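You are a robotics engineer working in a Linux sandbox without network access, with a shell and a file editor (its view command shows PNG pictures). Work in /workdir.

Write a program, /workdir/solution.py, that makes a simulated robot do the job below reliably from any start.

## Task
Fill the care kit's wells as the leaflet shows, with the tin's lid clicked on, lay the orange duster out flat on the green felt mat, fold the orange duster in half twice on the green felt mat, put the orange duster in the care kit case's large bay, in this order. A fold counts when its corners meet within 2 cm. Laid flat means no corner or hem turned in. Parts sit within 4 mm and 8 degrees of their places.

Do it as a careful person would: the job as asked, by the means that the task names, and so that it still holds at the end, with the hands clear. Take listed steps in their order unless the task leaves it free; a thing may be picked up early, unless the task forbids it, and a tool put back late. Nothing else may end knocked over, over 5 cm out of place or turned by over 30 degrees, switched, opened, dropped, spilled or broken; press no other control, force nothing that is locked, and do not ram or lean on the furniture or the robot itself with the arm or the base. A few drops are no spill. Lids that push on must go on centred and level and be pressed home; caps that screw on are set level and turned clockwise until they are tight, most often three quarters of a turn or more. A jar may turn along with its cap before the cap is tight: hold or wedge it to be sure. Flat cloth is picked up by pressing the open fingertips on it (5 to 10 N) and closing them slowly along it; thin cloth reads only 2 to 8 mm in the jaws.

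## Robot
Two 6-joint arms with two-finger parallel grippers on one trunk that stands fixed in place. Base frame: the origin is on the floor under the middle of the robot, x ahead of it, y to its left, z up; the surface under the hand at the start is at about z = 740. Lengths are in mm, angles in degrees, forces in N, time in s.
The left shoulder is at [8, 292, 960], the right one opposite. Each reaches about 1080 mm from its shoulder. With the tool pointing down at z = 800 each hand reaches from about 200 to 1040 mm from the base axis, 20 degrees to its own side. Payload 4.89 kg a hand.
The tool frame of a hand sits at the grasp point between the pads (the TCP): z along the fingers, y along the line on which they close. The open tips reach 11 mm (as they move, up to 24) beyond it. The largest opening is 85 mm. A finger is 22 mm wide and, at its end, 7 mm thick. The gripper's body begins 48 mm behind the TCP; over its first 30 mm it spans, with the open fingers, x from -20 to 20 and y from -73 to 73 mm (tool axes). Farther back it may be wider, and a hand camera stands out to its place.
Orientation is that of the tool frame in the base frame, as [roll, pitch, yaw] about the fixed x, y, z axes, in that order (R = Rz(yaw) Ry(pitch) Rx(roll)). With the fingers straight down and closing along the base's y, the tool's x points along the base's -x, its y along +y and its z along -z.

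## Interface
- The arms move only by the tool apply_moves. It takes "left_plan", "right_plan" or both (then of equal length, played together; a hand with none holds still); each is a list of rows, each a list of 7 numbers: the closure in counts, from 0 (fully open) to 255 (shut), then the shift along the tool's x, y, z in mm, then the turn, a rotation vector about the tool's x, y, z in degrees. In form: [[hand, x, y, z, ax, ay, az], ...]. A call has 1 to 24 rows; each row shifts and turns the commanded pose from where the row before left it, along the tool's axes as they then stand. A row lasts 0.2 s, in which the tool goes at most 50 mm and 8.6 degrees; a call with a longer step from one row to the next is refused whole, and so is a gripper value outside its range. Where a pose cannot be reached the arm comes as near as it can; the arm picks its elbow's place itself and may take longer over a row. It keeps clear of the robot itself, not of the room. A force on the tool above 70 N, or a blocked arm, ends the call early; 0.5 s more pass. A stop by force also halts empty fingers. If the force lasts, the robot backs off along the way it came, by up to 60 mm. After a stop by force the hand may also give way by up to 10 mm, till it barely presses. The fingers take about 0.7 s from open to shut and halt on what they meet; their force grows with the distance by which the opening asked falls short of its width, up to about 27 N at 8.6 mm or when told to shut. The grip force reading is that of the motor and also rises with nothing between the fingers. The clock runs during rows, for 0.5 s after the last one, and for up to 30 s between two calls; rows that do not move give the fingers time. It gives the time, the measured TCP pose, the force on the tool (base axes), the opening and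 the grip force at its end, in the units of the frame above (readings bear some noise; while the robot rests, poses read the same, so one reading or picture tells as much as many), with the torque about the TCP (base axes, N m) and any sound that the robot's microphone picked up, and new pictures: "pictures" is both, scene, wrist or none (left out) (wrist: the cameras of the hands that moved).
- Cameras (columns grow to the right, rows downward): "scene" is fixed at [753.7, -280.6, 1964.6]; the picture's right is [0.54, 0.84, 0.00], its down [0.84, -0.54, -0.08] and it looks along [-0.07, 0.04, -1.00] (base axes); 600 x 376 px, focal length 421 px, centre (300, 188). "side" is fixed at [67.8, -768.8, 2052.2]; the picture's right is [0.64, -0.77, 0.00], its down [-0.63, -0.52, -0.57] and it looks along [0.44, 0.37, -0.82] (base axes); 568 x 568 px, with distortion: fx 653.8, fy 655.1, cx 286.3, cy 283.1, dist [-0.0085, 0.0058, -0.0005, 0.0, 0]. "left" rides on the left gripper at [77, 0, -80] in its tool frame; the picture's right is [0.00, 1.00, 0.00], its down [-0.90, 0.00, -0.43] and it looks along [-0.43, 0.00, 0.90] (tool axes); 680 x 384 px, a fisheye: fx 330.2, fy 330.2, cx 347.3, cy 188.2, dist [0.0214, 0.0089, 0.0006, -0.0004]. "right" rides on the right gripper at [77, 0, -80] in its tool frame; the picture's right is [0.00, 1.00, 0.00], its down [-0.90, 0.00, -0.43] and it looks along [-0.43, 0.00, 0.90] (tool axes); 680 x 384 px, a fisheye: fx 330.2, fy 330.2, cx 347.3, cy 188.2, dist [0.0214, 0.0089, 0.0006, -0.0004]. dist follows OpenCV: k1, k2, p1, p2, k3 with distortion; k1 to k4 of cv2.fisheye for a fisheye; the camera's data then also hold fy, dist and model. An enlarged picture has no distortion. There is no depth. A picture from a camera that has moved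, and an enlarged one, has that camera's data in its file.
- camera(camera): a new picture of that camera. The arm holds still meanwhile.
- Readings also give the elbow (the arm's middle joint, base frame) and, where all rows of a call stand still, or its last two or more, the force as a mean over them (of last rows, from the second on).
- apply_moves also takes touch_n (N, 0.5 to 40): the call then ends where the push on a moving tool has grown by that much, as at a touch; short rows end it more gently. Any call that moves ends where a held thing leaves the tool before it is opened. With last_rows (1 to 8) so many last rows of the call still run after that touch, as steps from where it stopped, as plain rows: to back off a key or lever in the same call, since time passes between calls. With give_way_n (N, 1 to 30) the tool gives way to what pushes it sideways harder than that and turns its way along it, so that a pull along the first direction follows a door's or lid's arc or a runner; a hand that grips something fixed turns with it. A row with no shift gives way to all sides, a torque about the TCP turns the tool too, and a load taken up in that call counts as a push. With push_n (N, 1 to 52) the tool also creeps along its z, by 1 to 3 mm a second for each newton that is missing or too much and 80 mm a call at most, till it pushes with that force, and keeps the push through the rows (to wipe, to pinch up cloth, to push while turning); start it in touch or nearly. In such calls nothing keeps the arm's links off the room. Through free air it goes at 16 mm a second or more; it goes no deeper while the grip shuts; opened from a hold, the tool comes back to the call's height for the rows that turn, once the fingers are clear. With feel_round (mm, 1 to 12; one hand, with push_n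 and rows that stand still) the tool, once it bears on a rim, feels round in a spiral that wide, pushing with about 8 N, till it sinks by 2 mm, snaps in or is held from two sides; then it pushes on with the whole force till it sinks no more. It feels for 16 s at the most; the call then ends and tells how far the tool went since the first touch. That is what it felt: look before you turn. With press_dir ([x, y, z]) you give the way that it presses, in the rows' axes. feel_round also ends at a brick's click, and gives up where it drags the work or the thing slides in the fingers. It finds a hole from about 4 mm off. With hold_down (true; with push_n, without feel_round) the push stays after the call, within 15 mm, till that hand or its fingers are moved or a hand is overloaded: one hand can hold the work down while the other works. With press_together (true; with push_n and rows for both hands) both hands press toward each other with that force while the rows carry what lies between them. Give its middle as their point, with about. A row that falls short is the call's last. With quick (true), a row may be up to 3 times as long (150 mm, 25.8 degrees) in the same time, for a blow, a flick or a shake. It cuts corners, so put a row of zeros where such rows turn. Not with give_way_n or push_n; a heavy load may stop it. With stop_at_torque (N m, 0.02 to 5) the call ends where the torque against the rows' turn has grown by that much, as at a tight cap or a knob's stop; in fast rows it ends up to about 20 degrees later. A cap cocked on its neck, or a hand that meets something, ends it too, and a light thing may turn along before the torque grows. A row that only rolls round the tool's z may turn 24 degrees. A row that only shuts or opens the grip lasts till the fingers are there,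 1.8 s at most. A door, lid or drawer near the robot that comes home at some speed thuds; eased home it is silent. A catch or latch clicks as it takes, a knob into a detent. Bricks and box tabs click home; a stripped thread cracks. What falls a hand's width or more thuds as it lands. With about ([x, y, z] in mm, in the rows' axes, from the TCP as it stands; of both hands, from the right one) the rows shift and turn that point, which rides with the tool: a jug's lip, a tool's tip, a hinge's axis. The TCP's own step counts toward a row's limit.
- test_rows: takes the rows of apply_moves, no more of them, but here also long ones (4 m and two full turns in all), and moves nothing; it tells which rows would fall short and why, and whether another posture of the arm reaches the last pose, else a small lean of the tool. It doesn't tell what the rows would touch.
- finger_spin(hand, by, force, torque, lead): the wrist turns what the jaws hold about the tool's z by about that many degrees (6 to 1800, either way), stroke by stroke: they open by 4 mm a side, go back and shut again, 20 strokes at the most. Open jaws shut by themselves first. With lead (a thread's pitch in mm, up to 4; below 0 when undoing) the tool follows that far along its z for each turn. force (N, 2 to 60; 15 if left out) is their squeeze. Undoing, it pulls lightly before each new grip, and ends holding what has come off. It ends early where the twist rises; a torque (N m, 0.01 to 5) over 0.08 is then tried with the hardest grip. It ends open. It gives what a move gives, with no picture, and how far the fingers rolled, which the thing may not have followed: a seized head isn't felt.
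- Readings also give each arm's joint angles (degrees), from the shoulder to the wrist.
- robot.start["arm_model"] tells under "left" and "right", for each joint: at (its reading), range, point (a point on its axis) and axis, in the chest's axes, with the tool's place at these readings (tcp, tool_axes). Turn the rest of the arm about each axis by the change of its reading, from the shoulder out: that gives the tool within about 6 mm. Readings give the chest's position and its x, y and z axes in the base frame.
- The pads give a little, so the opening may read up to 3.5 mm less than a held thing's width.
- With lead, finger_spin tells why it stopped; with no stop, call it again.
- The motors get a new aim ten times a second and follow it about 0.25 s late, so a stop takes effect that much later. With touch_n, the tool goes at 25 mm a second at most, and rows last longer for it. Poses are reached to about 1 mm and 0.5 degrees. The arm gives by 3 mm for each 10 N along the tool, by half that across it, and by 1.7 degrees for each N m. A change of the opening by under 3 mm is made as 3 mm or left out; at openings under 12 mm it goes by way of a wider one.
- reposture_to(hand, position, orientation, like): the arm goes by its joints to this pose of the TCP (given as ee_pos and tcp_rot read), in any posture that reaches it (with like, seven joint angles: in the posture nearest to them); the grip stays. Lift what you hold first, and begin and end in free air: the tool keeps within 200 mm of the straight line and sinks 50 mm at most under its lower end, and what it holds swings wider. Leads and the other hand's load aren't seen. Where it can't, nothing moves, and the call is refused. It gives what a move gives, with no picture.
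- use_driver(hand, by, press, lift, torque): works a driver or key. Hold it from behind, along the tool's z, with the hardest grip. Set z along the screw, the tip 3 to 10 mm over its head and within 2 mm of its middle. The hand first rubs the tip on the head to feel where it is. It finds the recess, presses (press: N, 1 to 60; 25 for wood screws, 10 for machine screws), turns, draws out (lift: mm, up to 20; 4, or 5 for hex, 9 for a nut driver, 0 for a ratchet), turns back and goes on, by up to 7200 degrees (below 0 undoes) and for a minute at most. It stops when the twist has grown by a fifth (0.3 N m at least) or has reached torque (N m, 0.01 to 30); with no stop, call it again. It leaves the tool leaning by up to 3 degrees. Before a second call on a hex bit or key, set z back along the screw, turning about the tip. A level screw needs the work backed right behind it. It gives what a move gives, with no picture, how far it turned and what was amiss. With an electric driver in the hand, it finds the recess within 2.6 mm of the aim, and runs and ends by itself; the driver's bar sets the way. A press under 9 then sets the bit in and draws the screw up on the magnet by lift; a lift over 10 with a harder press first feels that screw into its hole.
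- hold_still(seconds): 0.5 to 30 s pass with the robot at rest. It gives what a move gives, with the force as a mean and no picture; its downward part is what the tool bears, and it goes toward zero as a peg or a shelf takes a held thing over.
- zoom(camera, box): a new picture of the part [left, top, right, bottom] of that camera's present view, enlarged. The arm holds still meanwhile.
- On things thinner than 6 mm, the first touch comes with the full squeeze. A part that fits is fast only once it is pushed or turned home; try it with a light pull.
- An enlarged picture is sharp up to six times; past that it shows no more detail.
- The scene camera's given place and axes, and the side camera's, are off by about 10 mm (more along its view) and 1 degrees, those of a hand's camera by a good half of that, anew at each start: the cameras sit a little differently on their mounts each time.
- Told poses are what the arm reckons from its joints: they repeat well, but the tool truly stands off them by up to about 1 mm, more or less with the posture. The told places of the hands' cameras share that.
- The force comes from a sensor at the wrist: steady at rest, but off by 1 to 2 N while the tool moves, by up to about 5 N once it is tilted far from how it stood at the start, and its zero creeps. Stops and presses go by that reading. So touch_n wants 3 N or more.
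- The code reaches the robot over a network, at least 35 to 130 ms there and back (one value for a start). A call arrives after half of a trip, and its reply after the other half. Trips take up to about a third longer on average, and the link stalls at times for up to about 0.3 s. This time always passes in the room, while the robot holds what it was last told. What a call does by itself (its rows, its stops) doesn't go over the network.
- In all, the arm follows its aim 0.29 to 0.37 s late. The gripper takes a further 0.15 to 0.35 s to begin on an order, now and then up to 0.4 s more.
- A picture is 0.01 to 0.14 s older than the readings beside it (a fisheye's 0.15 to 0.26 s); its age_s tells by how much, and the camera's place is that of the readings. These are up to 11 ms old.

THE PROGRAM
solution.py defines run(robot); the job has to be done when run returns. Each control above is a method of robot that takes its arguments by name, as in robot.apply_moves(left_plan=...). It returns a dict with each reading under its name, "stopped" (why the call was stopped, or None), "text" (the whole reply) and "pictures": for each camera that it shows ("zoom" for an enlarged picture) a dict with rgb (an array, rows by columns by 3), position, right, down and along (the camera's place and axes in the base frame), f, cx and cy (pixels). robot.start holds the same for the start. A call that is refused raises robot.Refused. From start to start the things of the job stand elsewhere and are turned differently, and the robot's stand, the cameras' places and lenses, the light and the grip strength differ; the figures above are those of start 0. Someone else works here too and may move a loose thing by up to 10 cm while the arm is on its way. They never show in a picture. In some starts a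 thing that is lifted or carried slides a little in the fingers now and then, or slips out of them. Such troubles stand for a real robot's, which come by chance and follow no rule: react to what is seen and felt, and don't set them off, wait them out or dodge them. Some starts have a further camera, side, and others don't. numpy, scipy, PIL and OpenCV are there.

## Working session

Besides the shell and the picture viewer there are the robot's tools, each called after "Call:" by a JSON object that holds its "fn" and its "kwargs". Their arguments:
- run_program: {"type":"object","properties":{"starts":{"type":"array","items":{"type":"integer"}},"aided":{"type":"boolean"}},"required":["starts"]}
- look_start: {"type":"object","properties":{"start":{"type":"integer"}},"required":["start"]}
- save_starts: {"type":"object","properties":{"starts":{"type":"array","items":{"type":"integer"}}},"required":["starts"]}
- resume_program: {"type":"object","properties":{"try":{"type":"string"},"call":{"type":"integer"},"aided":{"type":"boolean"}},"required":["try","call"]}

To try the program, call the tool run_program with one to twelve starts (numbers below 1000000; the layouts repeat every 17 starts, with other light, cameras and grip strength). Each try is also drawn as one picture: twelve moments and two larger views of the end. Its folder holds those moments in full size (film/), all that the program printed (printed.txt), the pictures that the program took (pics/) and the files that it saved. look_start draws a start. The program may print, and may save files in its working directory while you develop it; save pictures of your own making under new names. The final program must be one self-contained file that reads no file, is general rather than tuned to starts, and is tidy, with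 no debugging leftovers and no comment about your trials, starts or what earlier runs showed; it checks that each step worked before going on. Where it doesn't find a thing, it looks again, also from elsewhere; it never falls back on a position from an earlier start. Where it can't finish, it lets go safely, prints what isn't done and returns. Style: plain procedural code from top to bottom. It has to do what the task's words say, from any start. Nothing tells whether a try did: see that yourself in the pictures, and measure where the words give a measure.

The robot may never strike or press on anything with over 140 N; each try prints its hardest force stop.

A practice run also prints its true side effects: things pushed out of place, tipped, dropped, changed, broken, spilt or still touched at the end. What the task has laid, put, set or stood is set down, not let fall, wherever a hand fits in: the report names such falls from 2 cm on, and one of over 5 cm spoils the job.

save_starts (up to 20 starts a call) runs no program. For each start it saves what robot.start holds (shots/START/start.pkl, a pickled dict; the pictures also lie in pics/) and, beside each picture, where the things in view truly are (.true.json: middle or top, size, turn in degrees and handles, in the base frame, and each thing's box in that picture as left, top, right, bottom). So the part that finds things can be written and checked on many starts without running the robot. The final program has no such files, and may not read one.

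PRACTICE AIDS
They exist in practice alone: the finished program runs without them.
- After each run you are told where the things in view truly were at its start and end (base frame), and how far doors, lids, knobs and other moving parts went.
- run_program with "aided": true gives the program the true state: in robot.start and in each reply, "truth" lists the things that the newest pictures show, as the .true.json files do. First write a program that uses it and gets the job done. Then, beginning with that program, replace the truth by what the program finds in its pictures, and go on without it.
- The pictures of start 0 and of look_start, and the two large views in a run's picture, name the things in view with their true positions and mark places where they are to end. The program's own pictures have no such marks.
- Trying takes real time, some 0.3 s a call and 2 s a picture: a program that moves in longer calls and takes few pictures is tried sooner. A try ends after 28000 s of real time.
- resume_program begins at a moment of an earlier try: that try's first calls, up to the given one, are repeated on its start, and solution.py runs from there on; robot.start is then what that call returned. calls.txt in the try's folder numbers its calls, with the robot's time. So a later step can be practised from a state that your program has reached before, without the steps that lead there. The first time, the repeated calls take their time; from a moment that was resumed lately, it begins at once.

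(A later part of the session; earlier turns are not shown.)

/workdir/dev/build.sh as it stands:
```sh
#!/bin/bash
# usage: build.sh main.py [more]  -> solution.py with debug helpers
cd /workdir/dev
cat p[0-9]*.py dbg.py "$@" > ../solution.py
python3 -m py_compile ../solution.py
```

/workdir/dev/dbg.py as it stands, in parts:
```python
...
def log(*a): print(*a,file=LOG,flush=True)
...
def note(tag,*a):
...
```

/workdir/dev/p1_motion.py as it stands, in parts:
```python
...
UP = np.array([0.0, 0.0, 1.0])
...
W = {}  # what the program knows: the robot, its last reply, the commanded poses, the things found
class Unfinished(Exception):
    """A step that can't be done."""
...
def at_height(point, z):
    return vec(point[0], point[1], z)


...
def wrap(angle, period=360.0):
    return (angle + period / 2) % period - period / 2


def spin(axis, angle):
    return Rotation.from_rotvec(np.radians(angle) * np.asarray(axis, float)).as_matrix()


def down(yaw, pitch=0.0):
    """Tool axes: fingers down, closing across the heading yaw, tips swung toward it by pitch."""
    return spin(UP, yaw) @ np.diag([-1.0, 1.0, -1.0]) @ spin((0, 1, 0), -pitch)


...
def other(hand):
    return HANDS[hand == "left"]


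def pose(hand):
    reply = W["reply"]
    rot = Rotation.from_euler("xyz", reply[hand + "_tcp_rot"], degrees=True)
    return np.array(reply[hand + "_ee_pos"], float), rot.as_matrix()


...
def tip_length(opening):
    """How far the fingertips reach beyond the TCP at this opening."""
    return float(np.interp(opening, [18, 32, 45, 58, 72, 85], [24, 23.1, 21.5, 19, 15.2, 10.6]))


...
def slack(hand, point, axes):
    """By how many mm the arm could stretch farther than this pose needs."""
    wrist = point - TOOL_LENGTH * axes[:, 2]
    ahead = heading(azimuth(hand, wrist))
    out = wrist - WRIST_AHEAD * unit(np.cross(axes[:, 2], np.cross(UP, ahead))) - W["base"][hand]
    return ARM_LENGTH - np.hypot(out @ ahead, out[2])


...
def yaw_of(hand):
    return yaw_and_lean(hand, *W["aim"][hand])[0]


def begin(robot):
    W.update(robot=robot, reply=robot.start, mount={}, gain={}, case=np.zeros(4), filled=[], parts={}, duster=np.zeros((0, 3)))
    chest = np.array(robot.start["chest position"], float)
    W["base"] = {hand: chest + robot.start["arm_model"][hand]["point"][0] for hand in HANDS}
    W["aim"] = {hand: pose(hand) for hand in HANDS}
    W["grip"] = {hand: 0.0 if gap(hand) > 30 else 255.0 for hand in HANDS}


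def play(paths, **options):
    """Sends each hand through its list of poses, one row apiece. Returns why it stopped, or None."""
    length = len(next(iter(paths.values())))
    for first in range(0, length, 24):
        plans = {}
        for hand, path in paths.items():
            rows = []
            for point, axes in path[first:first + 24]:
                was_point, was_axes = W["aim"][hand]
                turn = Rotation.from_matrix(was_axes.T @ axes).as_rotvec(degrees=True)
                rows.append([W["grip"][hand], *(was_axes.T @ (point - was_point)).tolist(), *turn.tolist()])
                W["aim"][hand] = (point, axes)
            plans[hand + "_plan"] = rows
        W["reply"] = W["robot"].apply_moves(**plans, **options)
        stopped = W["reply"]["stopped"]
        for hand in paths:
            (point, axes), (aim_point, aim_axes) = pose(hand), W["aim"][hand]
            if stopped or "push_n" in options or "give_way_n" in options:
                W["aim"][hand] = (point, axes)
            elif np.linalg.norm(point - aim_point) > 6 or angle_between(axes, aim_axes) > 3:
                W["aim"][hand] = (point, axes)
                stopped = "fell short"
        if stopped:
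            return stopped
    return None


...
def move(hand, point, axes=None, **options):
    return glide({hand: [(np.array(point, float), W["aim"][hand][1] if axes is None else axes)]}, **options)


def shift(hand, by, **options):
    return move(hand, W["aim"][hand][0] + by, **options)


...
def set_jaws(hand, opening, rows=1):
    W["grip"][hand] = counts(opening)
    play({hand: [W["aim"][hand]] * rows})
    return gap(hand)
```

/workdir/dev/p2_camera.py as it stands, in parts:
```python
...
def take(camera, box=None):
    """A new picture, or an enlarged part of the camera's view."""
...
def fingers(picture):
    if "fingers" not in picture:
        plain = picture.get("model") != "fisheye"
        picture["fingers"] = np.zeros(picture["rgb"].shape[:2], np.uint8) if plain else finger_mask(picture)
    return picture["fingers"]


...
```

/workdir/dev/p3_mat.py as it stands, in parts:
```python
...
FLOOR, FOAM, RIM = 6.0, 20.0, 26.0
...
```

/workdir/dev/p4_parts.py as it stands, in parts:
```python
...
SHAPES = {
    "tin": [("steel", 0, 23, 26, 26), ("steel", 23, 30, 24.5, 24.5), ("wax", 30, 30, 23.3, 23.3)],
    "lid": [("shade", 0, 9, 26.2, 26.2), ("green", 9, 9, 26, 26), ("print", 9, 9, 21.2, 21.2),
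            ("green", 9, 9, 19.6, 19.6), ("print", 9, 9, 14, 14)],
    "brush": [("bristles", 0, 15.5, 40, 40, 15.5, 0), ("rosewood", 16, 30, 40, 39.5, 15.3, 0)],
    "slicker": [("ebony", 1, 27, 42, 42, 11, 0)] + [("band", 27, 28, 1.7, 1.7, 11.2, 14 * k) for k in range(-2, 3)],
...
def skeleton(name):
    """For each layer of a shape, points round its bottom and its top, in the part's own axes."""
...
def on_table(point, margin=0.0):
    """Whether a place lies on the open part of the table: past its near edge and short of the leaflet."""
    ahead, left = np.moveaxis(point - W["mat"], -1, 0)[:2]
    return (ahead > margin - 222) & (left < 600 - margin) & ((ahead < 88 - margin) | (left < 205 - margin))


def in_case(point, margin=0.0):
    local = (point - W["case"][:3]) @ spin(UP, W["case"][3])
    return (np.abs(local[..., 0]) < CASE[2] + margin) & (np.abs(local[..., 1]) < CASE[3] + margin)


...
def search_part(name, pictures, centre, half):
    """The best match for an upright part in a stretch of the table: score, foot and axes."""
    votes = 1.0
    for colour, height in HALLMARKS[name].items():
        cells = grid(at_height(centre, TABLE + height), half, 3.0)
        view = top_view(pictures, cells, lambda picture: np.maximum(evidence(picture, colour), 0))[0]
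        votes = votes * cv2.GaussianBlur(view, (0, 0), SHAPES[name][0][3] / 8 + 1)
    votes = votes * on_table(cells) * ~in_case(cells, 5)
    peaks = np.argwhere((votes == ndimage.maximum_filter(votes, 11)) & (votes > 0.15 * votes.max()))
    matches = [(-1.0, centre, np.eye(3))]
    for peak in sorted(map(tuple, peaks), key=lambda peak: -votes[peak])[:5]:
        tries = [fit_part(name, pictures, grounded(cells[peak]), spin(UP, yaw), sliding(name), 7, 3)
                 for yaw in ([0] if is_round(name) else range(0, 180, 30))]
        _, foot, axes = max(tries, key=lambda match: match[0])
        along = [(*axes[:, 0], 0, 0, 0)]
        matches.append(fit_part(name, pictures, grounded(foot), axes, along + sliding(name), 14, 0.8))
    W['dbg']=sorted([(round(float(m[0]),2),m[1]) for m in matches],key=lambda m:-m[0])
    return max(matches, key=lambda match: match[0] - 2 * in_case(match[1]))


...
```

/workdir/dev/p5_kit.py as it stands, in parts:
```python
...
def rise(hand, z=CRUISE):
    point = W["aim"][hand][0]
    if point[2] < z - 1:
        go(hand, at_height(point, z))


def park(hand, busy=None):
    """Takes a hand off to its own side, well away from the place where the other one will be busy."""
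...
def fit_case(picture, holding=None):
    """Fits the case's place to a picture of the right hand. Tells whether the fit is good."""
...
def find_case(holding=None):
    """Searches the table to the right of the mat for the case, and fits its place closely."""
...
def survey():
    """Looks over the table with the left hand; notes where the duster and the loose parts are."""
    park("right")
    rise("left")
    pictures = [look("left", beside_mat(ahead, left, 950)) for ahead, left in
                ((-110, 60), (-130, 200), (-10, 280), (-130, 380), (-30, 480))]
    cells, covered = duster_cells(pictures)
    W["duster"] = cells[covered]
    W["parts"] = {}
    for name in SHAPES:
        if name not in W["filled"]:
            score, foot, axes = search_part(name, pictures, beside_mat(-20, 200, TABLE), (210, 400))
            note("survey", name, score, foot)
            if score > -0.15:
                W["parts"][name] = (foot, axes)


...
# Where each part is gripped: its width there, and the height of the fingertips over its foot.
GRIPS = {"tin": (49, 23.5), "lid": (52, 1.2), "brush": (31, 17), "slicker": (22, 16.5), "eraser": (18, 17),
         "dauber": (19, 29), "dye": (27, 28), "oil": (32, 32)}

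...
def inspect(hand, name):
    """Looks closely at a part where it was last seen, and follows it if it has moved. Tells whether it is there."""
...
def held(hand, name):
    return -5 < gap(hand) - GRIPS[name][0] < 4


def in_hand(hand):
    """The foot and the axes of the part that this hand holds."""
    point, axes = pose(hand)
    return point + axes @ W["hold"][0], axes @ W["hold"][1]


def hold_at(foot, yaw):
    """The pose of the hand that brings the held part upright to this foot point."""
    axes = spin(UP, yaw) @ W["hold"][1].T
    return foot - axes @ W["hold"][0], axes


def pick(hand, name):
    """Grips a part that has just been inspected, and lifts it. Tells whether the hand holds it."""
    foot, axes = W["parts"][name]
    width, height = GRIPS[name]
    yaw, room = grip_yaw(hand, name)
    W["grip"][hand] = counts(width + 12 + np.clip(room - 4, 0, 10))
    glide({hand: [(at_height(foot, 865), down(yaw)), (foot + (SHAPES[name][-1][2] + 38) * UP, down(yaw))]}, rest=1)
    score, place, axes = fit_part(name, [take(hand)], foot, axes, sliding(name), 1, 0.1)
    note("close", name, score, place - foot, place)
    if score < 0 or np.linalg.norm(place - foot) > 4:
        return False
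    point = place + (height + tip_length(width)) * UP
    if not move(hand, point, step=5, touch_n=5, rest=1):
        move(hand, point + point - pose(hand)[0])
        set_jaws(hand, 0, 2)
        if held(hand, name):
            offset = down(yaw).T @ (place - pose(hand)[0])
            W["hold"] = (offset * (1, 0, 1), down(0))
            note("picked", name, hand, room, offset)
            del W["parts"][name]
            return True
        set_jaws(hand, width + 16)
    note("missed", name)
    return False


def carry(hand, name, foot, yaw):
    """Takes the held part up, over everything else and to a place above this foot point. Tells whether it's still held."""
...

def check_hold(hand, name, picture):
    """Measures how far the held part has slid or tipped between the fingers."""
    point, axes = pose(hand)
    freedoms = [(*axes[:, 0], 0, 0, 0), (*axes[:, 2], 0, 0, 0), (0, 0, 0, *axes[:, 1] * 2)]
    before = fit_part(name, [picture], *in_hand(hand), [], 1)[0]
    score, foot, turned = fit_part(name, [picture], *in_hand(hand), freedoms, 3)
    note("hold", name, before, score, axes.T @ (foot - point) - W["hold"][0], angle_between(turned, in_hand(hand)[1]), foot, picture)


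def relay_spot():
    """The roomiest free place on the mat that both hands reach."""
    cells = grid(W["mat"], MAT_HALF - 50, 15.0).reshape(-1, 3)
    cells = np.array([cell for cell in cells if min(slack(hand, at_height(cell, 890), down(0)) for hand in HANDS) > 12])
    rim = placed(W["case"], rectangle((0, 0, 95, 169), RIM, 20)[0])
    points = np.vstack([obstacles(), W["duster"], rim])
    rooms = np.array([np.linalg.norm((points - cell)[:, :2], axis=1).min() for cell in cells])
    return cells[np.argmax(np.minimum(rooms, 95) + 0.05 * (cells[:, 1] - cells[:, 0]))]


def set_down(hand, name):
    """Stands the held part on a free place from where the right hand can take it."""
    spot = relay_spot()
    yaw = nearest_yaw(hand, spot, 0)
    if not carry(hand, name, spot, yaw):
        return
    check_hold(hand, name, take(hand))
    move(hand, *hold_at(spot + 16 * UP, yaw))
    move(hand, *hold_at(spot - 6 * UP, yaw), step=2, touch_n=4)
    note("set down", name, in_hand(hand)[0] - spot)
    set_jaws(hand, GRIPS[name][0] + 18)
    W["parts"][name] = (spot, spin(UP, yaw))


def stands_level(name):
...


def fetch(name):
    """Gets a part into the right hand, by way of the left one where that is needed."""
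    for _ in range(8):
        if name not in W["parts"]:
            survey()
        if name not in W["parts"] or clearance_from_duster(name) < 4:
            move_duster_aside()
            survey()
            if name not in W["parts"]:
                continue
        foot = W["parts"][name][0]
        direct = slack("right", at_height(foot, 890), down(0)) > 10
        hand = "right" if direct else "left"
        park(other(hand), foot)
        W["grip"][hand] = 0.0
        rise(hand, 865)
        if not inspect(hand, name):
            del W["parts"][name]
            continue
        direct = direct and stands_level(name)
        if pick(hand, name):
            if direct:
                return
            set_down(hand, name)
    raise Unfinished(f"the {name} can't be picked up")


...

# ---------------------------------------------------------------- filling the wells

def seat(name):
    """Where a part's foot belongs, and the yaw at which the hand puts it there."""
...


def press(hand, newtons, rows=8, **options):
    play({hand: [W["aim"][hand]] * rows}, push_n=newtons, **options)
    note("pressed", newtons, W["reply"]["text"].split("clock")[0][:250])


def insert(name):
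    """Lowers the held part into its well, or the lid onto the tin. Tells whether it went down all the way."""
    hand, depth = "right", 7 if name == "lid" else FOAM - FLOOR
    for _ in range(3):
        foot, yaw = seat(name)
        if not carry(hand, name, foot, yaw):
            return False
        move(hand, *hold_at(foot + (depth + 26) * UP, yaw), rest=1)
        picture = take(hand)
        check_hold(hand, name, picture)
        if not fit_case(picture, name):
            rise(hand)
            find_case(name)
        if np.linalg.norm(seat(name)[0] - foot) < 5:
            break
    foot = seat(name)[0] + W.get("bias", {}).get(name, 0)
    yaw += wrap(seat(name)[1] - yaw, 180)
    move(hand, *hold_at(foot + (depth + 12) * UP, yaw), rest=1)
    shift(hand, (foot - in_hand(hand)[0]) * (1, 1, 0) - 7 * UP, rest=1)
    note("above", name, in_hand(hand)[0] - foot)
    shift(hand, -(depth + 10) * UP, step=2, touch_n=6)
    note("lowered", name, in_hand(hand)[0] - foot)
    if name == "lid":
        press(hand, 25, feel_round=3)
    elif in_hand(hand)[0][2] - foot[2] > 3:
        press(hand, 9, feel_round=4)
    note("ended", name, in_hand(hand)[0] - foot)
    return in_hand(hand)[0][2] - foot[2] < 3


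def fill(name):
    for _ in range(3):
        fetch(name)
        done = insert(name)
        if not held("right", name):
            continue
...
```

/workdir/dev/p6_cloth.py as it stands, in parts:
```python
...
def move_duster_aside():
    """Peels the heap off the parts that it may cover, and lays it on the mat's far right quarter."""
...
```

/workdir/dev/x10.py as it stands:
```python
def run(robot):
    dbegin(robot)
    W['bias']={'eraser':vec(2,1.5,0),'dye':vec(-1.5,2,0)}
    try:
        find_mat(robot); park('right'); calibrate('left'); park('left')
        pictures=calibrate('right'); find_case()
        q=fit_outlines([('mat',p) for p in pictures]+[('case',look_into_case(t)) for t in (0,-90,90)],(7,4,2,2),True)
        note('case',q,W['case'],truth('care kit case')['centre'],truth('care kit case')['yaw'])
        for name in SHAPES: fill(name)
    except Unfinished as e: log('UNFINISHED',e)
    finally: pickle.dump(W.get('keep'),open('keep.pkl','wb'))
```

View /workdir/pics/a.png

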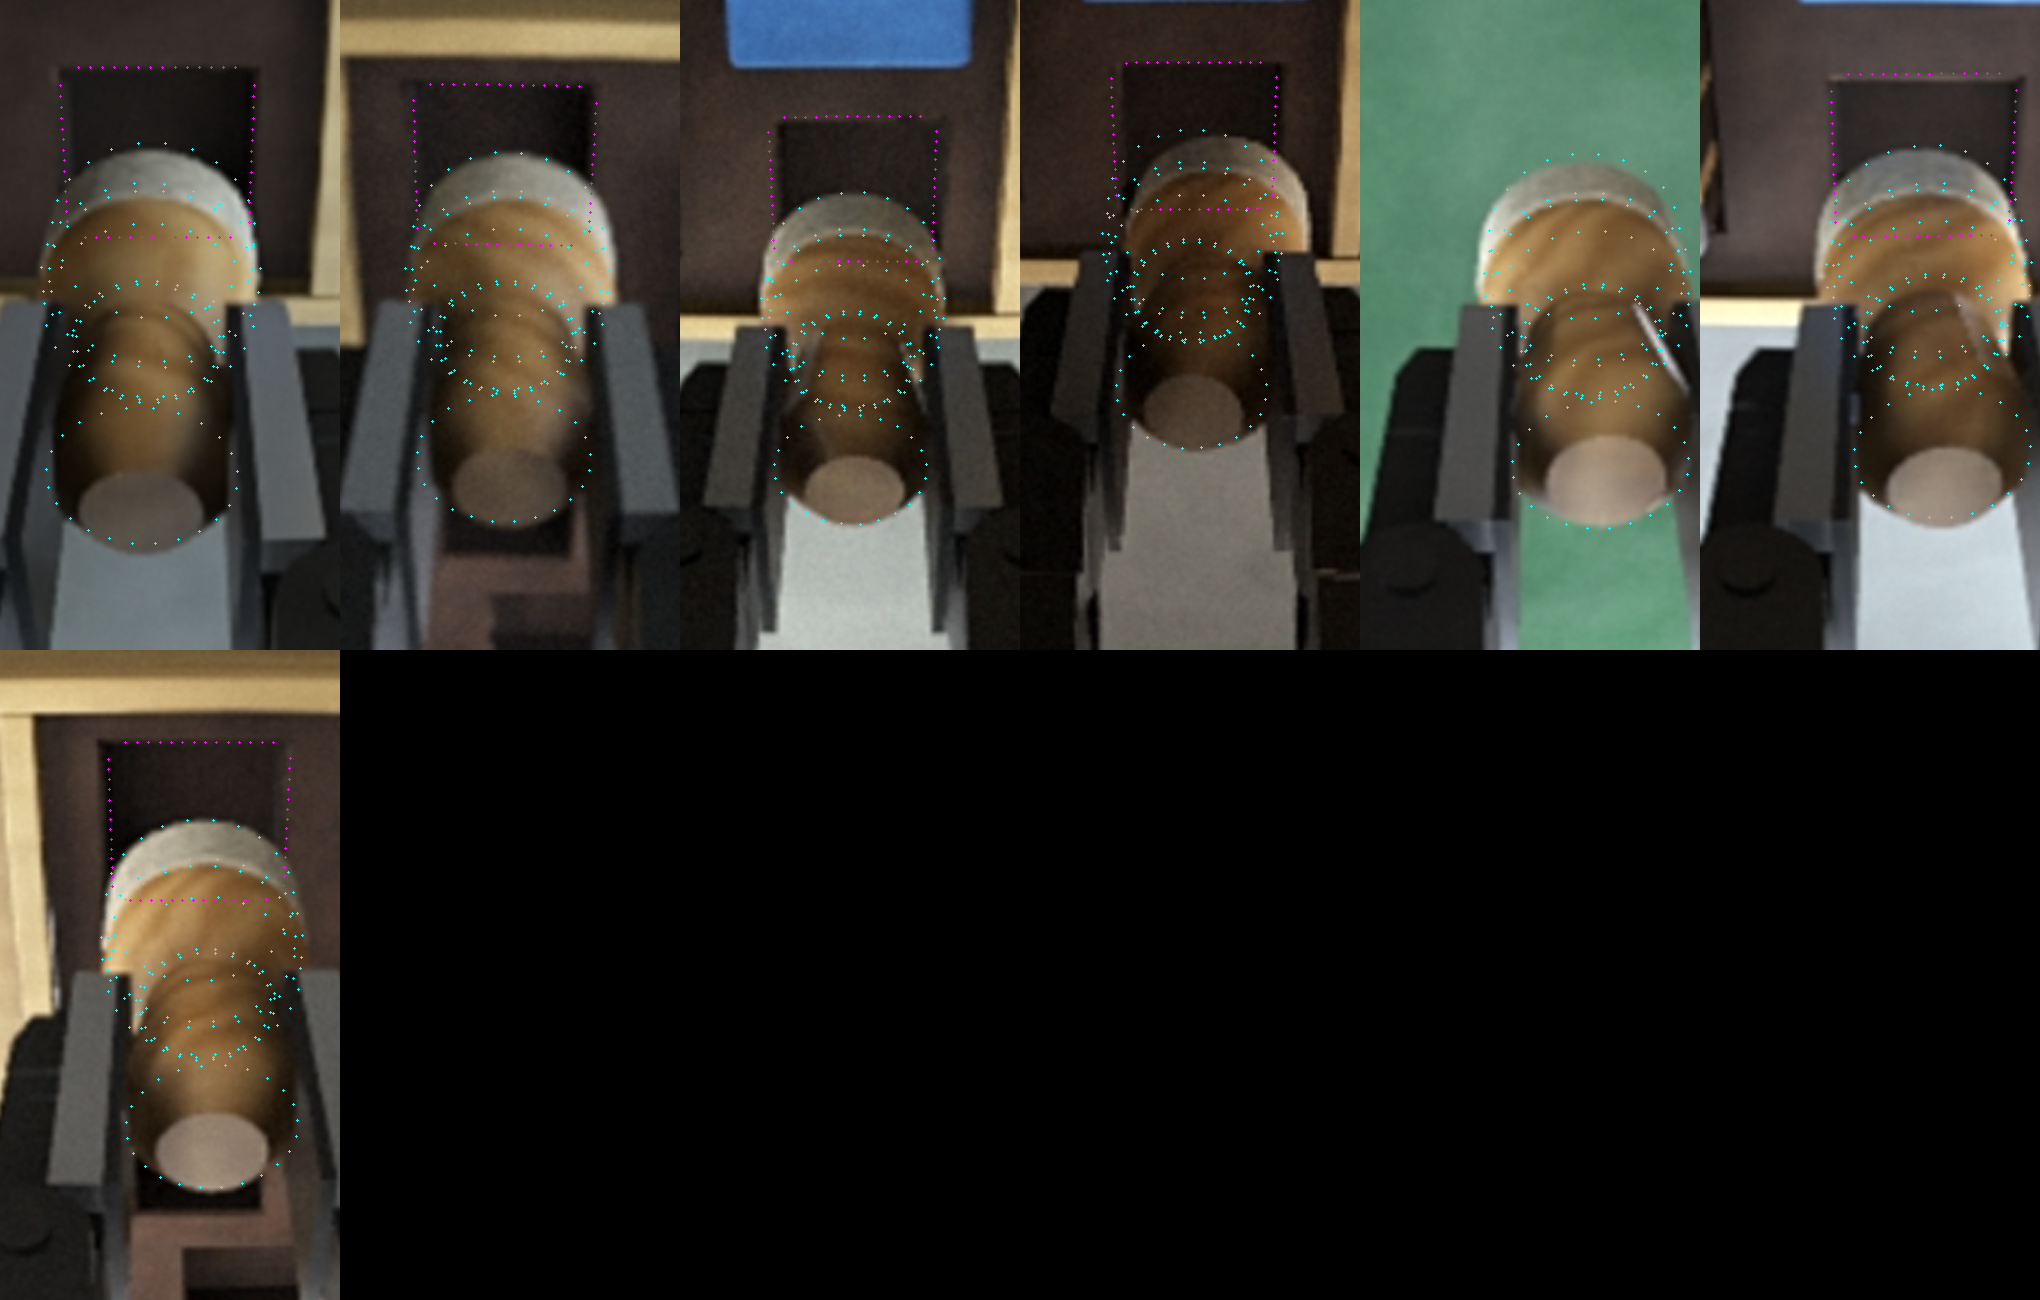

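```bash
cd /workdir; cat > /tmp/t5.py <<'E'
import re,sys,glob
import numpy as np
for d in sorted(glob.glob(sys.argv[1])):
    first={}; picked=set(); out=[]
    for l in open(d+'/log.txt'):
        m=re.search(r'\] (survey|inspect|close) (\w+) (\S+) .*true \[(.*?)\] (\S+) (\S+)',l)
        p=re.search(r'\] picked (\w+)',l)
        if p: picked.add(p.group(1))
        if m and m.group(2) not in picked:
            v=np.array(m.group(4).split(','),float); n=m.group(2)
            if n in first and np.linalg.norm(v-first[n])>3: out.append(f"{n} moved {v-first[n]} tilt {m.group(6)} at {l[:16]} {m.group(1)}")
            first[n]=v
        c=re.search(r'\] case (\S+) \[(.*?)\] \|',l)
        if c and len(first):
            v=np.array(c.group(2).split(),float)
            if np.abs(v).max()>3 or float(c.group(1))<0.5: out.append(f'case {c.group(1)} {v} at {l[:16]}')
    print(d[-7:],out)
E
python3 /tmp/t5.py 'runs/01[34]_start*'; grep -h -E "inspect|close" runs/014_start*/log.txt | awk '{k=$3" "$4; a[k]=a[k]" "$5} END{for(k in a) print k":"a[k]}' | sort | cut -c1-150
```

```text
start17 ['lid moved [  0. -67.   0.] tilt 0 at [308/155 #88] in inspect']
start24 []
_start4 ['lid moved [ 216. -176.    8.] tilt 17 at [306/109 #59] su survey']
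_start9 []
start12 []
start14 []
start19 []
start22 []
_start3 ['case 0.79 [-0.6  3.6  0.  -0. ] at [695/406 #219] c']
_start4 []
_start8 []
_start9 []
close brush: 0.33 0.33 0.56 0.59 0.28 0.65 0.62 0.5 0.4 0.23 0.65
close dauber: 0.36 0.41 0.51 0.35 0.53 0.38 0.5 0.47
close dye: 0.5 0.27 0.44 0.31 0.48 0.4 0.23 0.39 0.42
close eraser: 0.92 0.89 0.87 0.91 0.92 0.84 0.85 0.86
close lid: 0.22 0.28 0.33 0.31 0.18 0.17 0.11 0.08 0.17 0.03
close oil: 0.39 0.54 0.43 0.28 0.46 0.54 0.52 0.38 0.48 0.39
close slicker: 0.18 0.32 0.36 0.33 0.47 0.36 0.37 0.57 0.45 0.24 0.16 0.49 0.27
close tin: 0.41 0.25 0.4 0.3 0.38 0.23 0.23 0.37 0.35 0.24 0.35 0.21 0.41 0.25
inspect brush: 0.55 0.53 0.61 0.58 0.47 0.61 0.61 0.6 0.51 0.29 0.66
inspect dauber: 0.37 -0.58 -0.2 -0.59 -0.14 -0.13 -0.68 -0.13 -0.63 0.45 0.55 0.42 0.47 0.36 0.51 0.53
inspect dye: 0.49 0.26 0.42 0.3 0.45 0.38 0.2 0.38 0.4
inspect eraser: 0.91 0.89 0.89 0.92 0.9 0.87 0.69 0.87
inspect lid: 0.37 0.31 0.32 0.33 0.28 0.36 0.21 0.28 0.31 0.29
inspect oil: 0.46 0.54 0.45 0.23 0.47 0.55 0.53 0.36 0.45 0.4
inspect slicker: 0.28 0.58 0.62 0.58 0.68 0.61 0.52 0.72 0.6 0.44 0.42 0.69 0.57
inspect tin: 0.52 0.4 0.45 0.42 0.45 0.25 0.38 -1.0 -0.93 -0.95 -0.94 -0.53 -0.55 0.45 0.44 0.29 0.36 0.39 0.46 0.42
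```

```bash
cd /workdir/dev; python3 - <<'E'
s=open('p4_parts.py').read()
s=s.replace("match[0] - 2 * in_case(match[1]))","match[0] - 2 * (in_case(match[1]) or not on_table(match[1], -4)))")
open('p4_parts.py','w').write(s)
s=open('p1_motion.py').read()
s=s.replace('''        stopped = W["reply"]["stopped"]
''','''        stopped = W["reply"]["stopped"]
        W["clicks"] += any("heard" in line and ("snap" in line or "click" in line) for line in W["reply"]["text"].splitlines())
''')
s=s.replace("filled=[], parts={},","filled=[], parts={}, clicks=0,")
open('p1_motion.py','w').write(s)
s=open('p5_kit.py').read()
s=s.replace('"tin": (49, 23.5)','"tin": (52, 15.5)').replace('"dauber": (19, 29)','"dauber": (26.5, 12.6)')
s=s.replace("if score < 0 or np.linalg","if score < -0.1 or np.linalg")
s=s.replace('''            if score > -0.15:
                W["parts"]''','''            if score > -0.05 and on_table(foot, -4) and not in_case(foot):
                W["parts"]''')
a=s.index('def check_hold'); b=s.index('def relay_spot'); s=s[:a]+s[b:]
s=s.replace("    check_hold(hand, name, take(hand))\n","")
s=s.replace('''    move(hand, *hold_at(spot - 6 * UP, yaw), step=2, touch_n=4)''','''    move(hand, *hold_at(spot - 6 * UP, yaw), step=1.5, touch_n=4)''')
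a=s.index('def fetch'); b=s.index('# ---------------------------------------------------------------- filling')
s=s[:a]+'''def uncover_parts():
    """Finds the loose parts; if one is missing or the duster lies against one, the duster is moved first."""
    survey()
    rims = [foot + skeleton(name)[0] @ axes.T for name, (foot, axes) in W["parts"].items()]
    room = min([np.linalg.norm((W["duster"][:, None] - rim)[..., :2], axis=2).min(initial=99) for rim in rims] + [99])
    note("room", room, len(W["parts"]))
    if len(W["duster"]) and (room < 16 or len(W["parts"]) + len(W["filled"]) < len(SHAPES)):
        move_duster_aside()
        survey()


def fetch(name):
    """Gets a part into the right hand, by way of the left one where that is needed."""
    for _ in range(8):
        if name not in W["parts"]:
            uncover_parts()
            if name not in W["parts"]:
                continue
        foot = W["parts"][name][0]
        direct = slack("right", at_height(foot, 890), down(0)) > 10
        hand = "right" if direct else "left"
        park(other(hand), foot)
        W["grip"][hand] = 0.0
        rise(hand, 865)
        if not inspect(hand, name):
            del W["parts"][name]
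            continue
        direct = direct and stands_level(name)
        if pick(hand, name):
            if direct:
                return
            set_down(hand, name)
    raise Unfinished(f"the {name} can't be picked up")


'''+s[b:]
a=s.index('def press(')
s=s[:a]+'''def press(hand, newtons, rows=8, **options):
    play({hand: [W["aim"][hand]] * rows}, push_n=newtons, **options)


def hover(name):
    """Brings the held part over its place, and makes sure that the case is still there."""
    for _ in range(3):
        foot, yaw = seat(name)
        if not carry("right", name, foot, yaw):
            return False
        move("right", *hold_at(foot + 40 * UP, yaw), rest=1)
        if not fit_case(take("right"), name):
            rise("right")
            find_case(name)
        if np.linalg.norm(seat(name)[0] - foot) < 5:
            return True
    return False


def poise(foot, yaw):
    """Brings the held part to this foot point from above, correcting the arm's error on the way."""
    move("right", *hold_at(foot + 6 * UP, yaw), rest=1)
    shift("right", (foot - in_hand("right")[0]) * (1, 1, 0) - 6 * UP)


def insert(name):
    """Lowers the held part into its well, trying round about till it goes in. Tells whether it did."""
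    foot, yaw = seat(name)
    yaw = yaw_of("right") + wrap(yaw - yaw_of("right"), 180)
    mouth = foot[2] + FOAM - FLOOR
    offsets = sorted(itertools.product(np.arange(-4.2, 4.3, 1.4), (0, -1.2, 1.2, -2.4, 2.4)),
                     key=lambda offset: np.hypot(offset[0], 1.6 * offset[1]))
    for offset in offsets[:21]:
        poise(at_height(foot + spin(UP, yaw) @ (*offset, 0), mouth + 8), yaw)
        shift("right", -14 * UP, step=1.5, touch_n=4)
        note("lowered", name, np.round(offset, 1), in_hand("right")[0] - foot)
        if not held("right", name):
            return False
        if in_hand("right")[0][2] < mouth - 4.5:
            lowest = max(foot[2] - 1, mouth + 1 - GRIPS[name][1])
            shift("right", (lowest - in_hand("right")[0][2]) * UP, step=2, touch_n=8)
            return True
        shift("right", 8 * UP)
    return False


def close_tin():
    """Sets the held lid on the tin and presses it home. Tells whether it clicked."""
    foot, yaw = seat("lid")
    yaw = yaw_of("right") + wrap(yaw - yaw_of("right"), 180)
    clicks = W["clicks"]
    poise(foot + 14 * UP, yaw)
    shift("right", -17 * UP, step=1.5, touch_n=4)
    note("lowered", "lid", in_hand("right")[0] - foot, W["clicks"])
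    if W["clicks"] == clicks:
        press("right", 25, feel_round=4 if in_hand("right")[0][2] > foot[2] + 3 else 1)
    note("ended", "lid", in_hand("right")[0] - foot, W["clicks"])
    return W["clicks"] > clicks or in_hand("right")[0][2] < foot[2] + 1


def standing_proud(name):
    """Presses on a part's top with the shut fingers. Returns how much higher it is than when it sits home."""
    top = seat(name)[0] + (SHAPES[name][-1][2] + tip_length(0)) * UP
    move("right", top + 22 * UP)
    set_jaws("right", 0)
    move("right", top - 3 * UP, step=2, touch_n=4)
    if name == "lid" or pose("right")[0][2] > top[2] + 3:
        press("right", 30 if name == "lid" else 8)
    excess = pose("right")[0][2] - top[2]
    note("proud", name, excess, W["clicks"])
    rise("right", 865)
    return excess


def fill(name):
    """Puts a part in its place in the kit, and feels whether it sits home."""
    for _ in range(4):
        fetch(name)
        if not hover(name):
            continue
        if close_tin() if name == "lid" else insert(name):
            set_jaws("right", GRIPS[name][0] + 6)
            excess = standing_proud(name)
            if abs(excess) < 4:
                W["filled"].append(name)
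                return
            W["parts"][name] = (seat(name)[0] + excess * UP, spin(UP, seat(name)[1]))
            if excess < 0 or not pick("right", name):
                del W["parts"][name]
                continue
        set_down("right", name)
    raise Unfinished(f"the {name} doesn't go into its place")
'''
open('p5_kit.py','w').write(s)
E
sed -i "/W\['bias'\]/d" x10.py; ./build.sh x10.py
```

```text
(no output)
```

Call:
{"fn": "run_program", "kwargs": {"starts": [19,14,22,3,21,29,28,27], "aided": true}}

```text
start 19: the program ran to its end; ended at 449 s after 262 calls; force stops 0; side effects: none; picture: runs/015_start19/film.png
truly, at the start (base frame, mm): care kit case middle [733.0, -458.0, 753.0], turned 100.0 degrees; beeswax tin middle [724.0, 96.0, 755.0], turned -99.0 degrees; buffing brush middle [666.0, 419.0, 755.0], turned -101.0 degrees; leather oil bottle middle [575.0, 79.0, 778.0], turned 21.0 degrees; leather dye bottle middle [731.0, 216.0, 774.0], turned 112.0 degrees; wool dauber middle [668.0, 167.0, 766.0], turned -107.0 degrees; edge slicker middle [546.0, 371.0, 754.0], turned 119.0 degrees; suede eraser middle [636.0, 263.0, 757.0], turned 163.0 degrees; beeswax tin lid middle [580.0, 184.0, 744.0], turned -143.0 degrees; orange duster middle [633.0, 24.0, 759.0], its own corners [[569.0, 42.0, 743.0], [619.0, 11.0, 744.0], [628.0, -45.0, 748.0], [617.0, 138.0, 741.0]], 27% lying open; green felt mat top [720.0, -130.0, 742.0], turned -90.0 degrees; care kit case's large bay top [656.0, -471.0, 746.0], turned 100.0 degrees; kit leaflet middle [907.0, 290.0, 873.0], turned -92.0 degrees
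truly, at the end (base frame, mm): care kit case middle [733.0, -458.0, 753.0], turned 100.0 degrees; beeswax tin middle [866.0, -486.0, 761.0], turned 153.0 degrees; buffing brush middle [858.0, -396.0, 761.0], turned 100.0 degrees; leather oil bottle middle [799.0, -510.0, 784.0], turned -92.0 degrees; leather dye bottle middle [777.0, -468.0, 780.0], turned 18.0 degrees; wool dauber middle [761.0, -386.0, 772.0], turned 139.0 degrees; edge slicker middle [813.0, -408.0, 760.0], turned 100.0 degrees; suede eraser middle [769.0, -428.0, 763.0], turned 100.0 degrees; beeswax tin lid middle [866.0, -486.0, 774.0], turned 98.0 degrees; orange duster middle [633.0, 25.0, 759.0], its own corners [[570.0, 38.0, 743.0], [619.0, 11.0, 744.0], [628.0, -45.0, 748.0], [617.0, 138.0, 741.0]], 27% lying open; green felt mat top [720.0, -130.0, 742.0], turned -90.0 degrees; care kit case's large bay top [656.0, -471.0, 746.0], turned 100.0 degrees; kit leaflet middle [907.0, 290.0, 873.0], turned -92.0 degrees

start 14: the program ran to its end; ended at 521 s after 312 calls; force stops 0; side effects: none; picture: runs/015_start14/film.png
truly, at the start (base frame, mm): care kit case middle [753.0, -529.0, 753.0], turned -105.0 degrees; beeswax tin middle [521.0, -75.0, 756.0], turned -156.0 degrees; buffing brush middle [669.0, 131.0, 755.0], turned 103.0 degrees; leather oil bottle middle [758.0, 89.0, 778.0], turned 114.0 degrees; leather dye bottle middle [766.0, 233.0, 774.0], turned 23.0 degrees; wool dauber middle [618.0, 42.0, 766.0], turned 1.0 degrees; edge slicker middle [671.0, 274.0, 754.0], turned 157.0 degrees; suede eraser middle [592.0, 106.0, 757.0], turned -129.0 degrees; beeswax tin lid middle [562.0, 184.0, 744.0], turned 96.0 degrees; orange duster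 middle [599.0, -16.0, 765.0], its own corners [[529.0, 42.0, 759.0], [589.0, -19.0, 743.0], [569.0, -66.0, 743.0], [618.0, 65.0, 756.0]], 24% lying open; green felt mat top [720.0, -180.0, 742.0], turned -90.0 degrees; care kit case's large bay top [828.0, -549.0, 746.0], turned -105.0 degrees
truly, at the end (base frame, mm): care kit case middle [753.0, -528.0, 753.0], turned -105.0 degrees; beeswax tin middle [648.0, -444.0, 761.0], turned 51.0 degrees; buffing brush middle [615.0, -529.0, 761.0], turned -104.0 degrees; leather oil bottle middle [718.0, -453.0, 784.0], turned 162.0 degrees; leather dye bottle middle [719.0, -498.0, 780.0], turned -101.0 degrees; wool dauber middle [699.0, -580.0, 772.0], turned -132.0 degrees; edge slicker middle [660.0, -539.0, 760.0], turned 75.0 degrees; suede eraser middle [708.0, -539.0, 763.0], turned -105.0 degrees; beeswax tin lid middle [648.0, -444.0, 774.0], turned -52.0 degrees; orange duster middle [734.0, -210.0, 758.0], its own corners [[656.0, -203.0, 752.0], [609.0, -243.0, 754.0], [752.0, -330.0, 743.0], [769.0, -153.0, 743.0]], 35% lying open; green felt mat top [720.0, -180.0, 742.0], turned -90.0 degrees; care kit case's large bay top [828.0, -549.0, 746.0], turned -105.0 degrees; kit leaflet middle [909.0, 240.0, 873.0], turned -90.0 degrees

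start 22: the program ran to its end; ended at 627 s after 343 calls; force stops 0; side effects: none; picture: runs/015_start22/film.png
truly, at the start (base frame, mm): care kit case middle [744.0, -432.0, 754.0], turned 19.0 degrees; beeswax tin middle [772.0, 137.0, 755.0], turned 94.0 degrees; buffing brush middle [687.0, 210.0, 755.0], turned 113.0 degrees; leather oil bottle middle [591.0, 199.0, 778.0], turned -74.0 degrees; leather dye bottle middle [591.0, 264.0, 774.0], turned 108.0 degrees; wool dauber middle [571.0, 109.0, 766.0], turned -55.0 degrees; edge slicker middle [732.0, 395.0, 754.0], turned -39.0 degrees; suede eraser middle [651.0, 390.0, 757.0], turned -154.0 degrees; beeswax tin lid middle [675.0, 305.0, 744.0], turned 31.0 degrees; orange duster middle [658.0, 90.0, 761.0], its own corners [[591.0, 152.0, 751.0], [649.0, 93.0, 743.0], [612.0, 53.0, 764.0], [707.0, 175.0, 741.0]], 25% lying open; green felt mat top [770.0, -80.0, 742.0], turned -90.0 degrees; care kit case's large bay top [718.0, -359.0, 748.0], turned 19.0 degrees; kit leaflet middle [949.0, 342.0, 873.0], turned -89.0 degrees
truly, at the end (base frame, mm): care kit case middle [743.0, -433.0, 754.0], turned 19.0 degrees; beeswax tin middle [735.0, -568.0, 761.0], turned 87.0 degrees; buffing brush middle [822.0, -545.0, 762.0], turned 20.0 degrees; leather oil bottle middle [701.0, -506.0, 785.0], turned -94.0 degrees; leather dye bottle middle [738.0, -478.0, 781.0], turned 74.0 degrees; wool dauber middle [819.0, -448.0, 773.0], turned -99.0 degrees; edge slicker middle [804.0, -503.0, 761.0], turned 19.0 degrees; suede eraser middle [779.0, -463.0, 764.0], turned -161.0 degrees; beeswax tin lid middle [735.0, -568.0, 774.0], turned 50.0 degrees; orange duster middle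 [868.0, -110.0, 757.0], its own corners [[795.0, -97.0, 743.0], [765.0, -125.0, 743.0], [838.0, -171.0, 755.0], [865.0, -62.0, 743.0]], 24% lying open; green felt mat top [770.0, -80.0, 742.0], turned -90.0 degrees; care kit case's large bay top [717.0, -359.0, 748.0], turned 19.0 degrees; kit leaflet middle [949.0, 342.0, 873.0], turned -89.0 degrees

start 3: the program ran to its end; ended at 814 s after 463 calls; force stops 0; side effects: none; picture: runs/015_start3/film.png
truly, at the start (base frame, mm): care kit case middle [646.0, -544.0, 754.0], turned 16.0 degrees; beeswax tin middle [658.0, 13.0, 755.0], turned -8.0 degrees; buffing brush middle [577.0, 24.0, 755.0], turned 91.0 degrees; leather oil bottle middle [771.0, -34.0, 779.0], turned -157.0 degrees; leather dye bottle middle [634.0, 81.0, 774.0], turned -137.0 degrees; wool dauber middle [722.0, 191.0, 766.0], turned -114.0 degrees; edge slicker middle [613.0, 166.0, 754.0], turned -76.0 degrees; suede eraser middle [765.0, 95.0, 757.0], turned 144.0 degrees; beeswax tin lid middle [546.0, 164.0, 744.0], turned 87.0 degrees; orange duster middle [558.0, -110.0, 758.0], its own corners [[488.0, -125.0, 733.0], [541.0, -124.0, 745.0], [661.0, -198.0, 743.0], [548.0, -18.0, 741.0]], 33% lying open; green felt mat top [720.0, -230.0, 742.0], turned -90.0 degrees; care kit case's large bay top [625.0, -469.0, 748.0], turned 16.0 degrees; kit leaflet middle [909.0, 190.0, 873.0], turned -90.0 degrees
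truly, at the end (base frame, mm): care kit case middle [646.0, -544.0, 754.0], turned 16.0 degrees; beeswax tin middle [629.0, -679.0, 761.0], turned -59.0 degrees; buffing brush middle [719.0, -662.0, 762.0], turned 16.0 degrees; leather oil bottle middle [771.0, -34.0, 779.0], turned -157.0 degrees; leather dye bottle middle [637.0, -405.0, 782.0], turned -151.0 degrees; wool dauber middle [720.0, -565.0, 773.0], turned -90.0 degrees; edge slicker middle [703.0, -618.0, 761.0], turned -164.0 degrees; suede eraser middle [680.0, -577.0, 764.0], turned 16.0 degrees; beeswax tin lid middle [629.0, -679.0, 774.0], turned 61.0 degrees; orange duster middle [826.0, -272.0, 759.0], its own corners [[755.0, -276.0, 763.0], [778.0, -320.0, 743.0], [822.0, -280.0, 761.0], [762.0, -262.0, 772.0]], 15% lying open; green felt mat top [720.0, -230.0, 742.0], turned -90.0 degrees; care kit case's large bay top [625.0, -469.0, 748.0], turned 16.0 degrees; kit leaflet middle [909.0, 190.0, 873.0], turned -90.0 degrees

start 21: the program ran to its end; ended at 860 s after 452 calls; force stops 0; side effects: none; picture: runs/015_start21/film.png
truly, at the start (base frame, mm): care kit case middle [861.0, -544.0, 754.0], turned -34.0 degrees; beeswax tin middle [845.0, 374.0, 755.0], turned 59.0 degrees; buffing brush middle [828.0, 99.0, 755.0], turned 3.0 degrees; leather oil bottle middle [765.0, 154.0, 778.0], turned 20.0 degrees; leather dye bottle middle [876.0, 154.0, 774.0], turned 122.0 degrees; wool dauber middle [672.0, 220.0, 766.0], turned 26.0 degrees; edge slicker middle [881.0, 244.0, 754.0], turned 7.0 degrees; suede eraser middle [745.0, 81.0, 757.0], turned -107.0 degrees; beeswax tin lid middle [759.0, 12.0, 746.0], turned -176.0 degrees; orange duster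 middle [750.0, -48.0, 762.0], its own corners [[671.0, -22.0, 752.0], [739.0, -65.0, 743.0], [728.0, -96.0, 743.0], [782.0, 31.0, 749.0]], 21% lying open; green felt mat top [870.0, -180.0, 742.0], turned -90.0 degrees; care kit case's large bay top [905.0, -479.0, 748.0], turned -34.0 degrees
truly, at the end (base frame, mm): care kit case middle [861.0, -544.0, 754.0], turned -34.0 degrees; beeswax tin middle [748.0, -617.0, 761.0], turned 9.0 degrees; buffing brush middle [818.0, -675.0, 762.0], turned -35.0 degrees; leather oil bottle middle [765.0, 154.0, 778.0], turned 20.0 degrees; leather dye bottle middle [876.0, 154.0, 774.0], turned 122.0 degrees; wool dauber middle [672.0, 220.0, 766.0], turned 26.0 degrees; edge slicker middle [789.0, -448.0, 770.0], turned 7.0 degrees; suede eraser middle [745.0, 81.0, 757.0], turned -107.0 degrees; beeswax tin lid middle [747.0, -617.0, 775.0], turned 100.0 degrees; orange duster middle [976.0, -204.0, 759.0], its own corners [[953.0, -253.0, 772.0], [901.0, -186.0, 750.0], [959.0, -231.0, 757.0], [880.0, -188.0, 748.0]], 17% lying open; green felt mat top [870.0, -180.0, 742.0], turned -90.0 degrees; care kit case's large bay top [905.0, -479.0, 748.0], turned -34.0 degrees; kit leaflet middle [1052.0, 235.0, 873.0], turned -94.0 degrees

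start 29: the program ran to its end; ended at 597 s after 344 calls; force stops 0; side effects: none; picture: runs/015_start29/film.png
truly, at the start (base frame, mm): care kit case middle [838.0, -379.0, 753.0], turned -68.0 degrees; beeswax tin middle [577.0, 9.0, 757.0], turned -11.0 degrees; buffing brush middle [698.0, 390.0, 755.0], turned 135.0 degrees; leather oil bottle middle [755.0, 292.0, 778.0], turned 46.0 degrees; leather dye bottle middle [808.0, 371.0, 774.0], turned -128.0 degrees; wool dauber middle [671.0, 214.0, 766.0], turned 160.0 degrees; edge slicker middle [815.0, 462.0, 754.0], turned -84.0 degrees; suede eraser middle [620.0, 378.0, 757.0], turned -41.0 degrees; beeswax tin lid middle [596.0, 251.0, 744.0], turned -47.0 degrees; orange duster middle [604.0, 105.0, 751.0], its own corners [[500.0, 136.0, 709.0], [602.0, 100.0, 744.0], [687.0, -30.0, 743.0], [643.0, 208.0, 741.0]], 37% lying open; green felt mat top [770.0, -30.0, 742.0], turned -90.0 degrees; care kit case's large bay top [911.0, -351.0, 746.0], turned -68.0 degrees
truly, at the end (base frame, mm): care kit case middle [838.0, -379.0, 753.0], turned -68.0 degrees; beeswax tin middle [704.0, -376.0, 761.0], turned -143.0 degrees; buffing brush middle [728.0, -463.0, 761.0], turned 112.0 degrees; leather oil bottle middle [764.0, -339.0, 784.0], turned -55.0 degrees; leather dye bottle middle [794.0, -376.0, 780.0], turned 87.0 degrees; wool dauber middle [825.0, -455.0, 772.0], turned 51.0 degrees; edge slicker middle [771.0, -443.0, 760.0], turned 112.0 degrees; suede eraser middle [809.0, -415.0, 763.0], turned -68.0 degrees; beeswax tin lid middle [704.0, -376.0, 774.0], turned -145.0 degrees; orange duster middle [787.0, -67.0, 759.0], its own corners [[689.0, 7.0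, 748.0], [713.0, -119.0, 745.0], [815.0, -87.0, 743.0], [777.0, -56.0, 743.0]], 26% lying open; green felt mat top [770.0, -30.0, 742.0], turned -90.0 degrees; care kit case's large bay top [911.0, -351.0, 746.0], turned -68.0 degrees; kit leaflet middle [959.0, 390.0, 873.0], turned -90.0 degrees

start 28: the program ran to its end; ended at 460 s after 263 calls; force stops 0; side effects: none; picture: runs/015_start28/film.png
truly, at the start (base frame, mm): care kit case middle [707.0, -507.0, 753.0], turned -85.0 degrees; beeswax tin middle [556.0, 99.0, 755.0], turned -4.0 degrees; buffing brush middle [619.0, 196.0, 755.0], turned -81.0 degrees; leather oil bottle middle [728.0, 155.0, 778.0], turned -104.0 degrees; leather dye bottle middle [522.0, 201.0, 774.0], turned 90.0 degrees; wool dauber middle [688.0, 16.0, 767.0], turned 124.0 degrees; edge slicker middle [690.0, 242.0, 754.0], turned 73.0 degrees; suede eraser middle [690.0, 70.0, 757.0], turned 140.0 degrees; beeswax tin lid middle [558.0, 362.0, 744.0], turned -148.0 degrees; orange duster middle [612.0, -64.0, 760.0], its own corners [[536.0, -20.0, 764.0], [601.0, -67.0, 742.0], [569.0, -114.0, 743.0], [644.0, 24.0, 742.0]], 24% lying open; green felt mat top [670.0, -180.0, 742.0], turned -90.0 degrees; care kit case's large bay top [784.0, -500.0, 746.0], turned -85.0 degrees; kit leaflet middle [866.0, 235.0, 873.0], turned -90.0 degrees
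truly, at the end (base frame, mm): care kit case middle [706.0, -507.0, 753.0], turned -85.0 degrees; beeswax tin middle [578.0, -466.0, 761.0], turned -124.0 degrees; buffing brush middle [578.0, -557.0, 761.0], turned 96.0 degrees; leather oil bottle middle [645.0, -447.0, 784.0], turned 140.0 degrees; leather dye bottle middle [664.0, -492.0, 780.0], turned -38.0 degrees; wool dauber middle [674.0, -577.0, 772.0], turned -9.0 degrees; edge slicker middle [623.0, -549.0, 760.0], turned -85.0 degrees; suede eraser middle [668.0, -534.0, 763.0], turned 95.0 degrees; beeswax tin lid middle [578.0, -466.0, 774.0], turned 94.0 degrees; orange duster middle [736.0, -213.0, 758.0], its own corners [[652.0, -208.0, 743.0], [618.0, -255.0, 746.0], [702.0, -265.0, 759.0], [748.0, -172.0, 743.0]], 26% lying open; green felt mat top [670.0, -180.0, 742.0], turned -90.0 degrees; care kit case's large bay top [784.0, -500.0, 746.0], turned -85.0 degrees; kit leaflet middle [866.0, 235.0, 873.0], turned -90.0 degrees

start 27: the program ran to its end; ended at 306 s after 150 calls; force stops 0; side effects: none; picture: runs/015_start27/film.png
truly, at the start (base frame, mm): care kit case middle [774.0, -441.0, 754.0], turned -133.0 degrees; beeswax tin middle [638.0, 117.0, 755.0], turned -140.0 degrees; buffing brush middle [638.0, 256.0, 755.0], turned -159.0 degrees; leather oil bottle middle [751.0, 167.0, 778.0], turned -119.0 degrees; leather dye bottle middle [588.0, 321.0, 774.0], turned 49.0 degrees; wool dauber middle [782.0, 95.0, 766.0], turned 107.0 degrees; edge slicker middle [774.0, 376.0, 754.0], turned 168.0 degrees; suede eraser middle [781.0, 250.0, 757.0], turned -100.0 degrees; beeswax tin lid middle [663.0, 368.0, 744.0], turned 63.0 degrees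; orange duster middle [706.0, -17.0, 761.0], its own corners [[618.0, 4.0, 760.0], [690.0, -18.0, 743.0], [696.0, -79.0, 743.0], [722.0, 78.0, 741.0]], 25% lying open; green felt mat top [770.0, -130.0, 742.0], turned -90.0 degrees; care kit case's large bay top [831.0, -494.0, 747.0], turned -133.0 degrees; kit leaflet middle [956.0, 290.0, 873.0], turned -90.0 degrees
truly, at the end (base frame, mm): care kit case middle [774.0, -441.0, 754.0], turned -133.0 degrees; beeswax tin middle [718.0, -318.0, 763.0], turned -126.0 degrees; buffing brush middle [638.0, 256.0, 755.0], turned -159.0 degrees; leather oil bottle middle [751.0, 167.0, 778.0], turned -119.0 degrees; leather dye bottle middle [588.0, 321.0, 774.0], turned 49.0 degrees; wool dauber middle [782.0, 95.0, 766.0], turned 107.0 degrees; edge slicker middle [774.0, 376.0, 754.0], turned 168.0 degrees; suede eraser middle [781.0, 250.0, 757.0], turned -100.0 degrees; beeswax tin lid middle [633.0, -100.0, 746.0], turned -15.0 degrees; orange duster middle [706.0, -17.0, 761.0], its own corners [[618.0, 4.0, 760.0], [690.0, -18.0, 743.0], [696.0, -79.0, 743.0], [722.0, 78.0, 741.0]], 25% lying open; green felt mat top [770.0, -130.0, 742.0], turned -90.0 degrees; care kit case's large bay top [831.0, -494.0, 747.0], turned -133.0 degrees; kit leaflet middle [956.0, 290.0, 873.0], turned -90.0 degrees
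```

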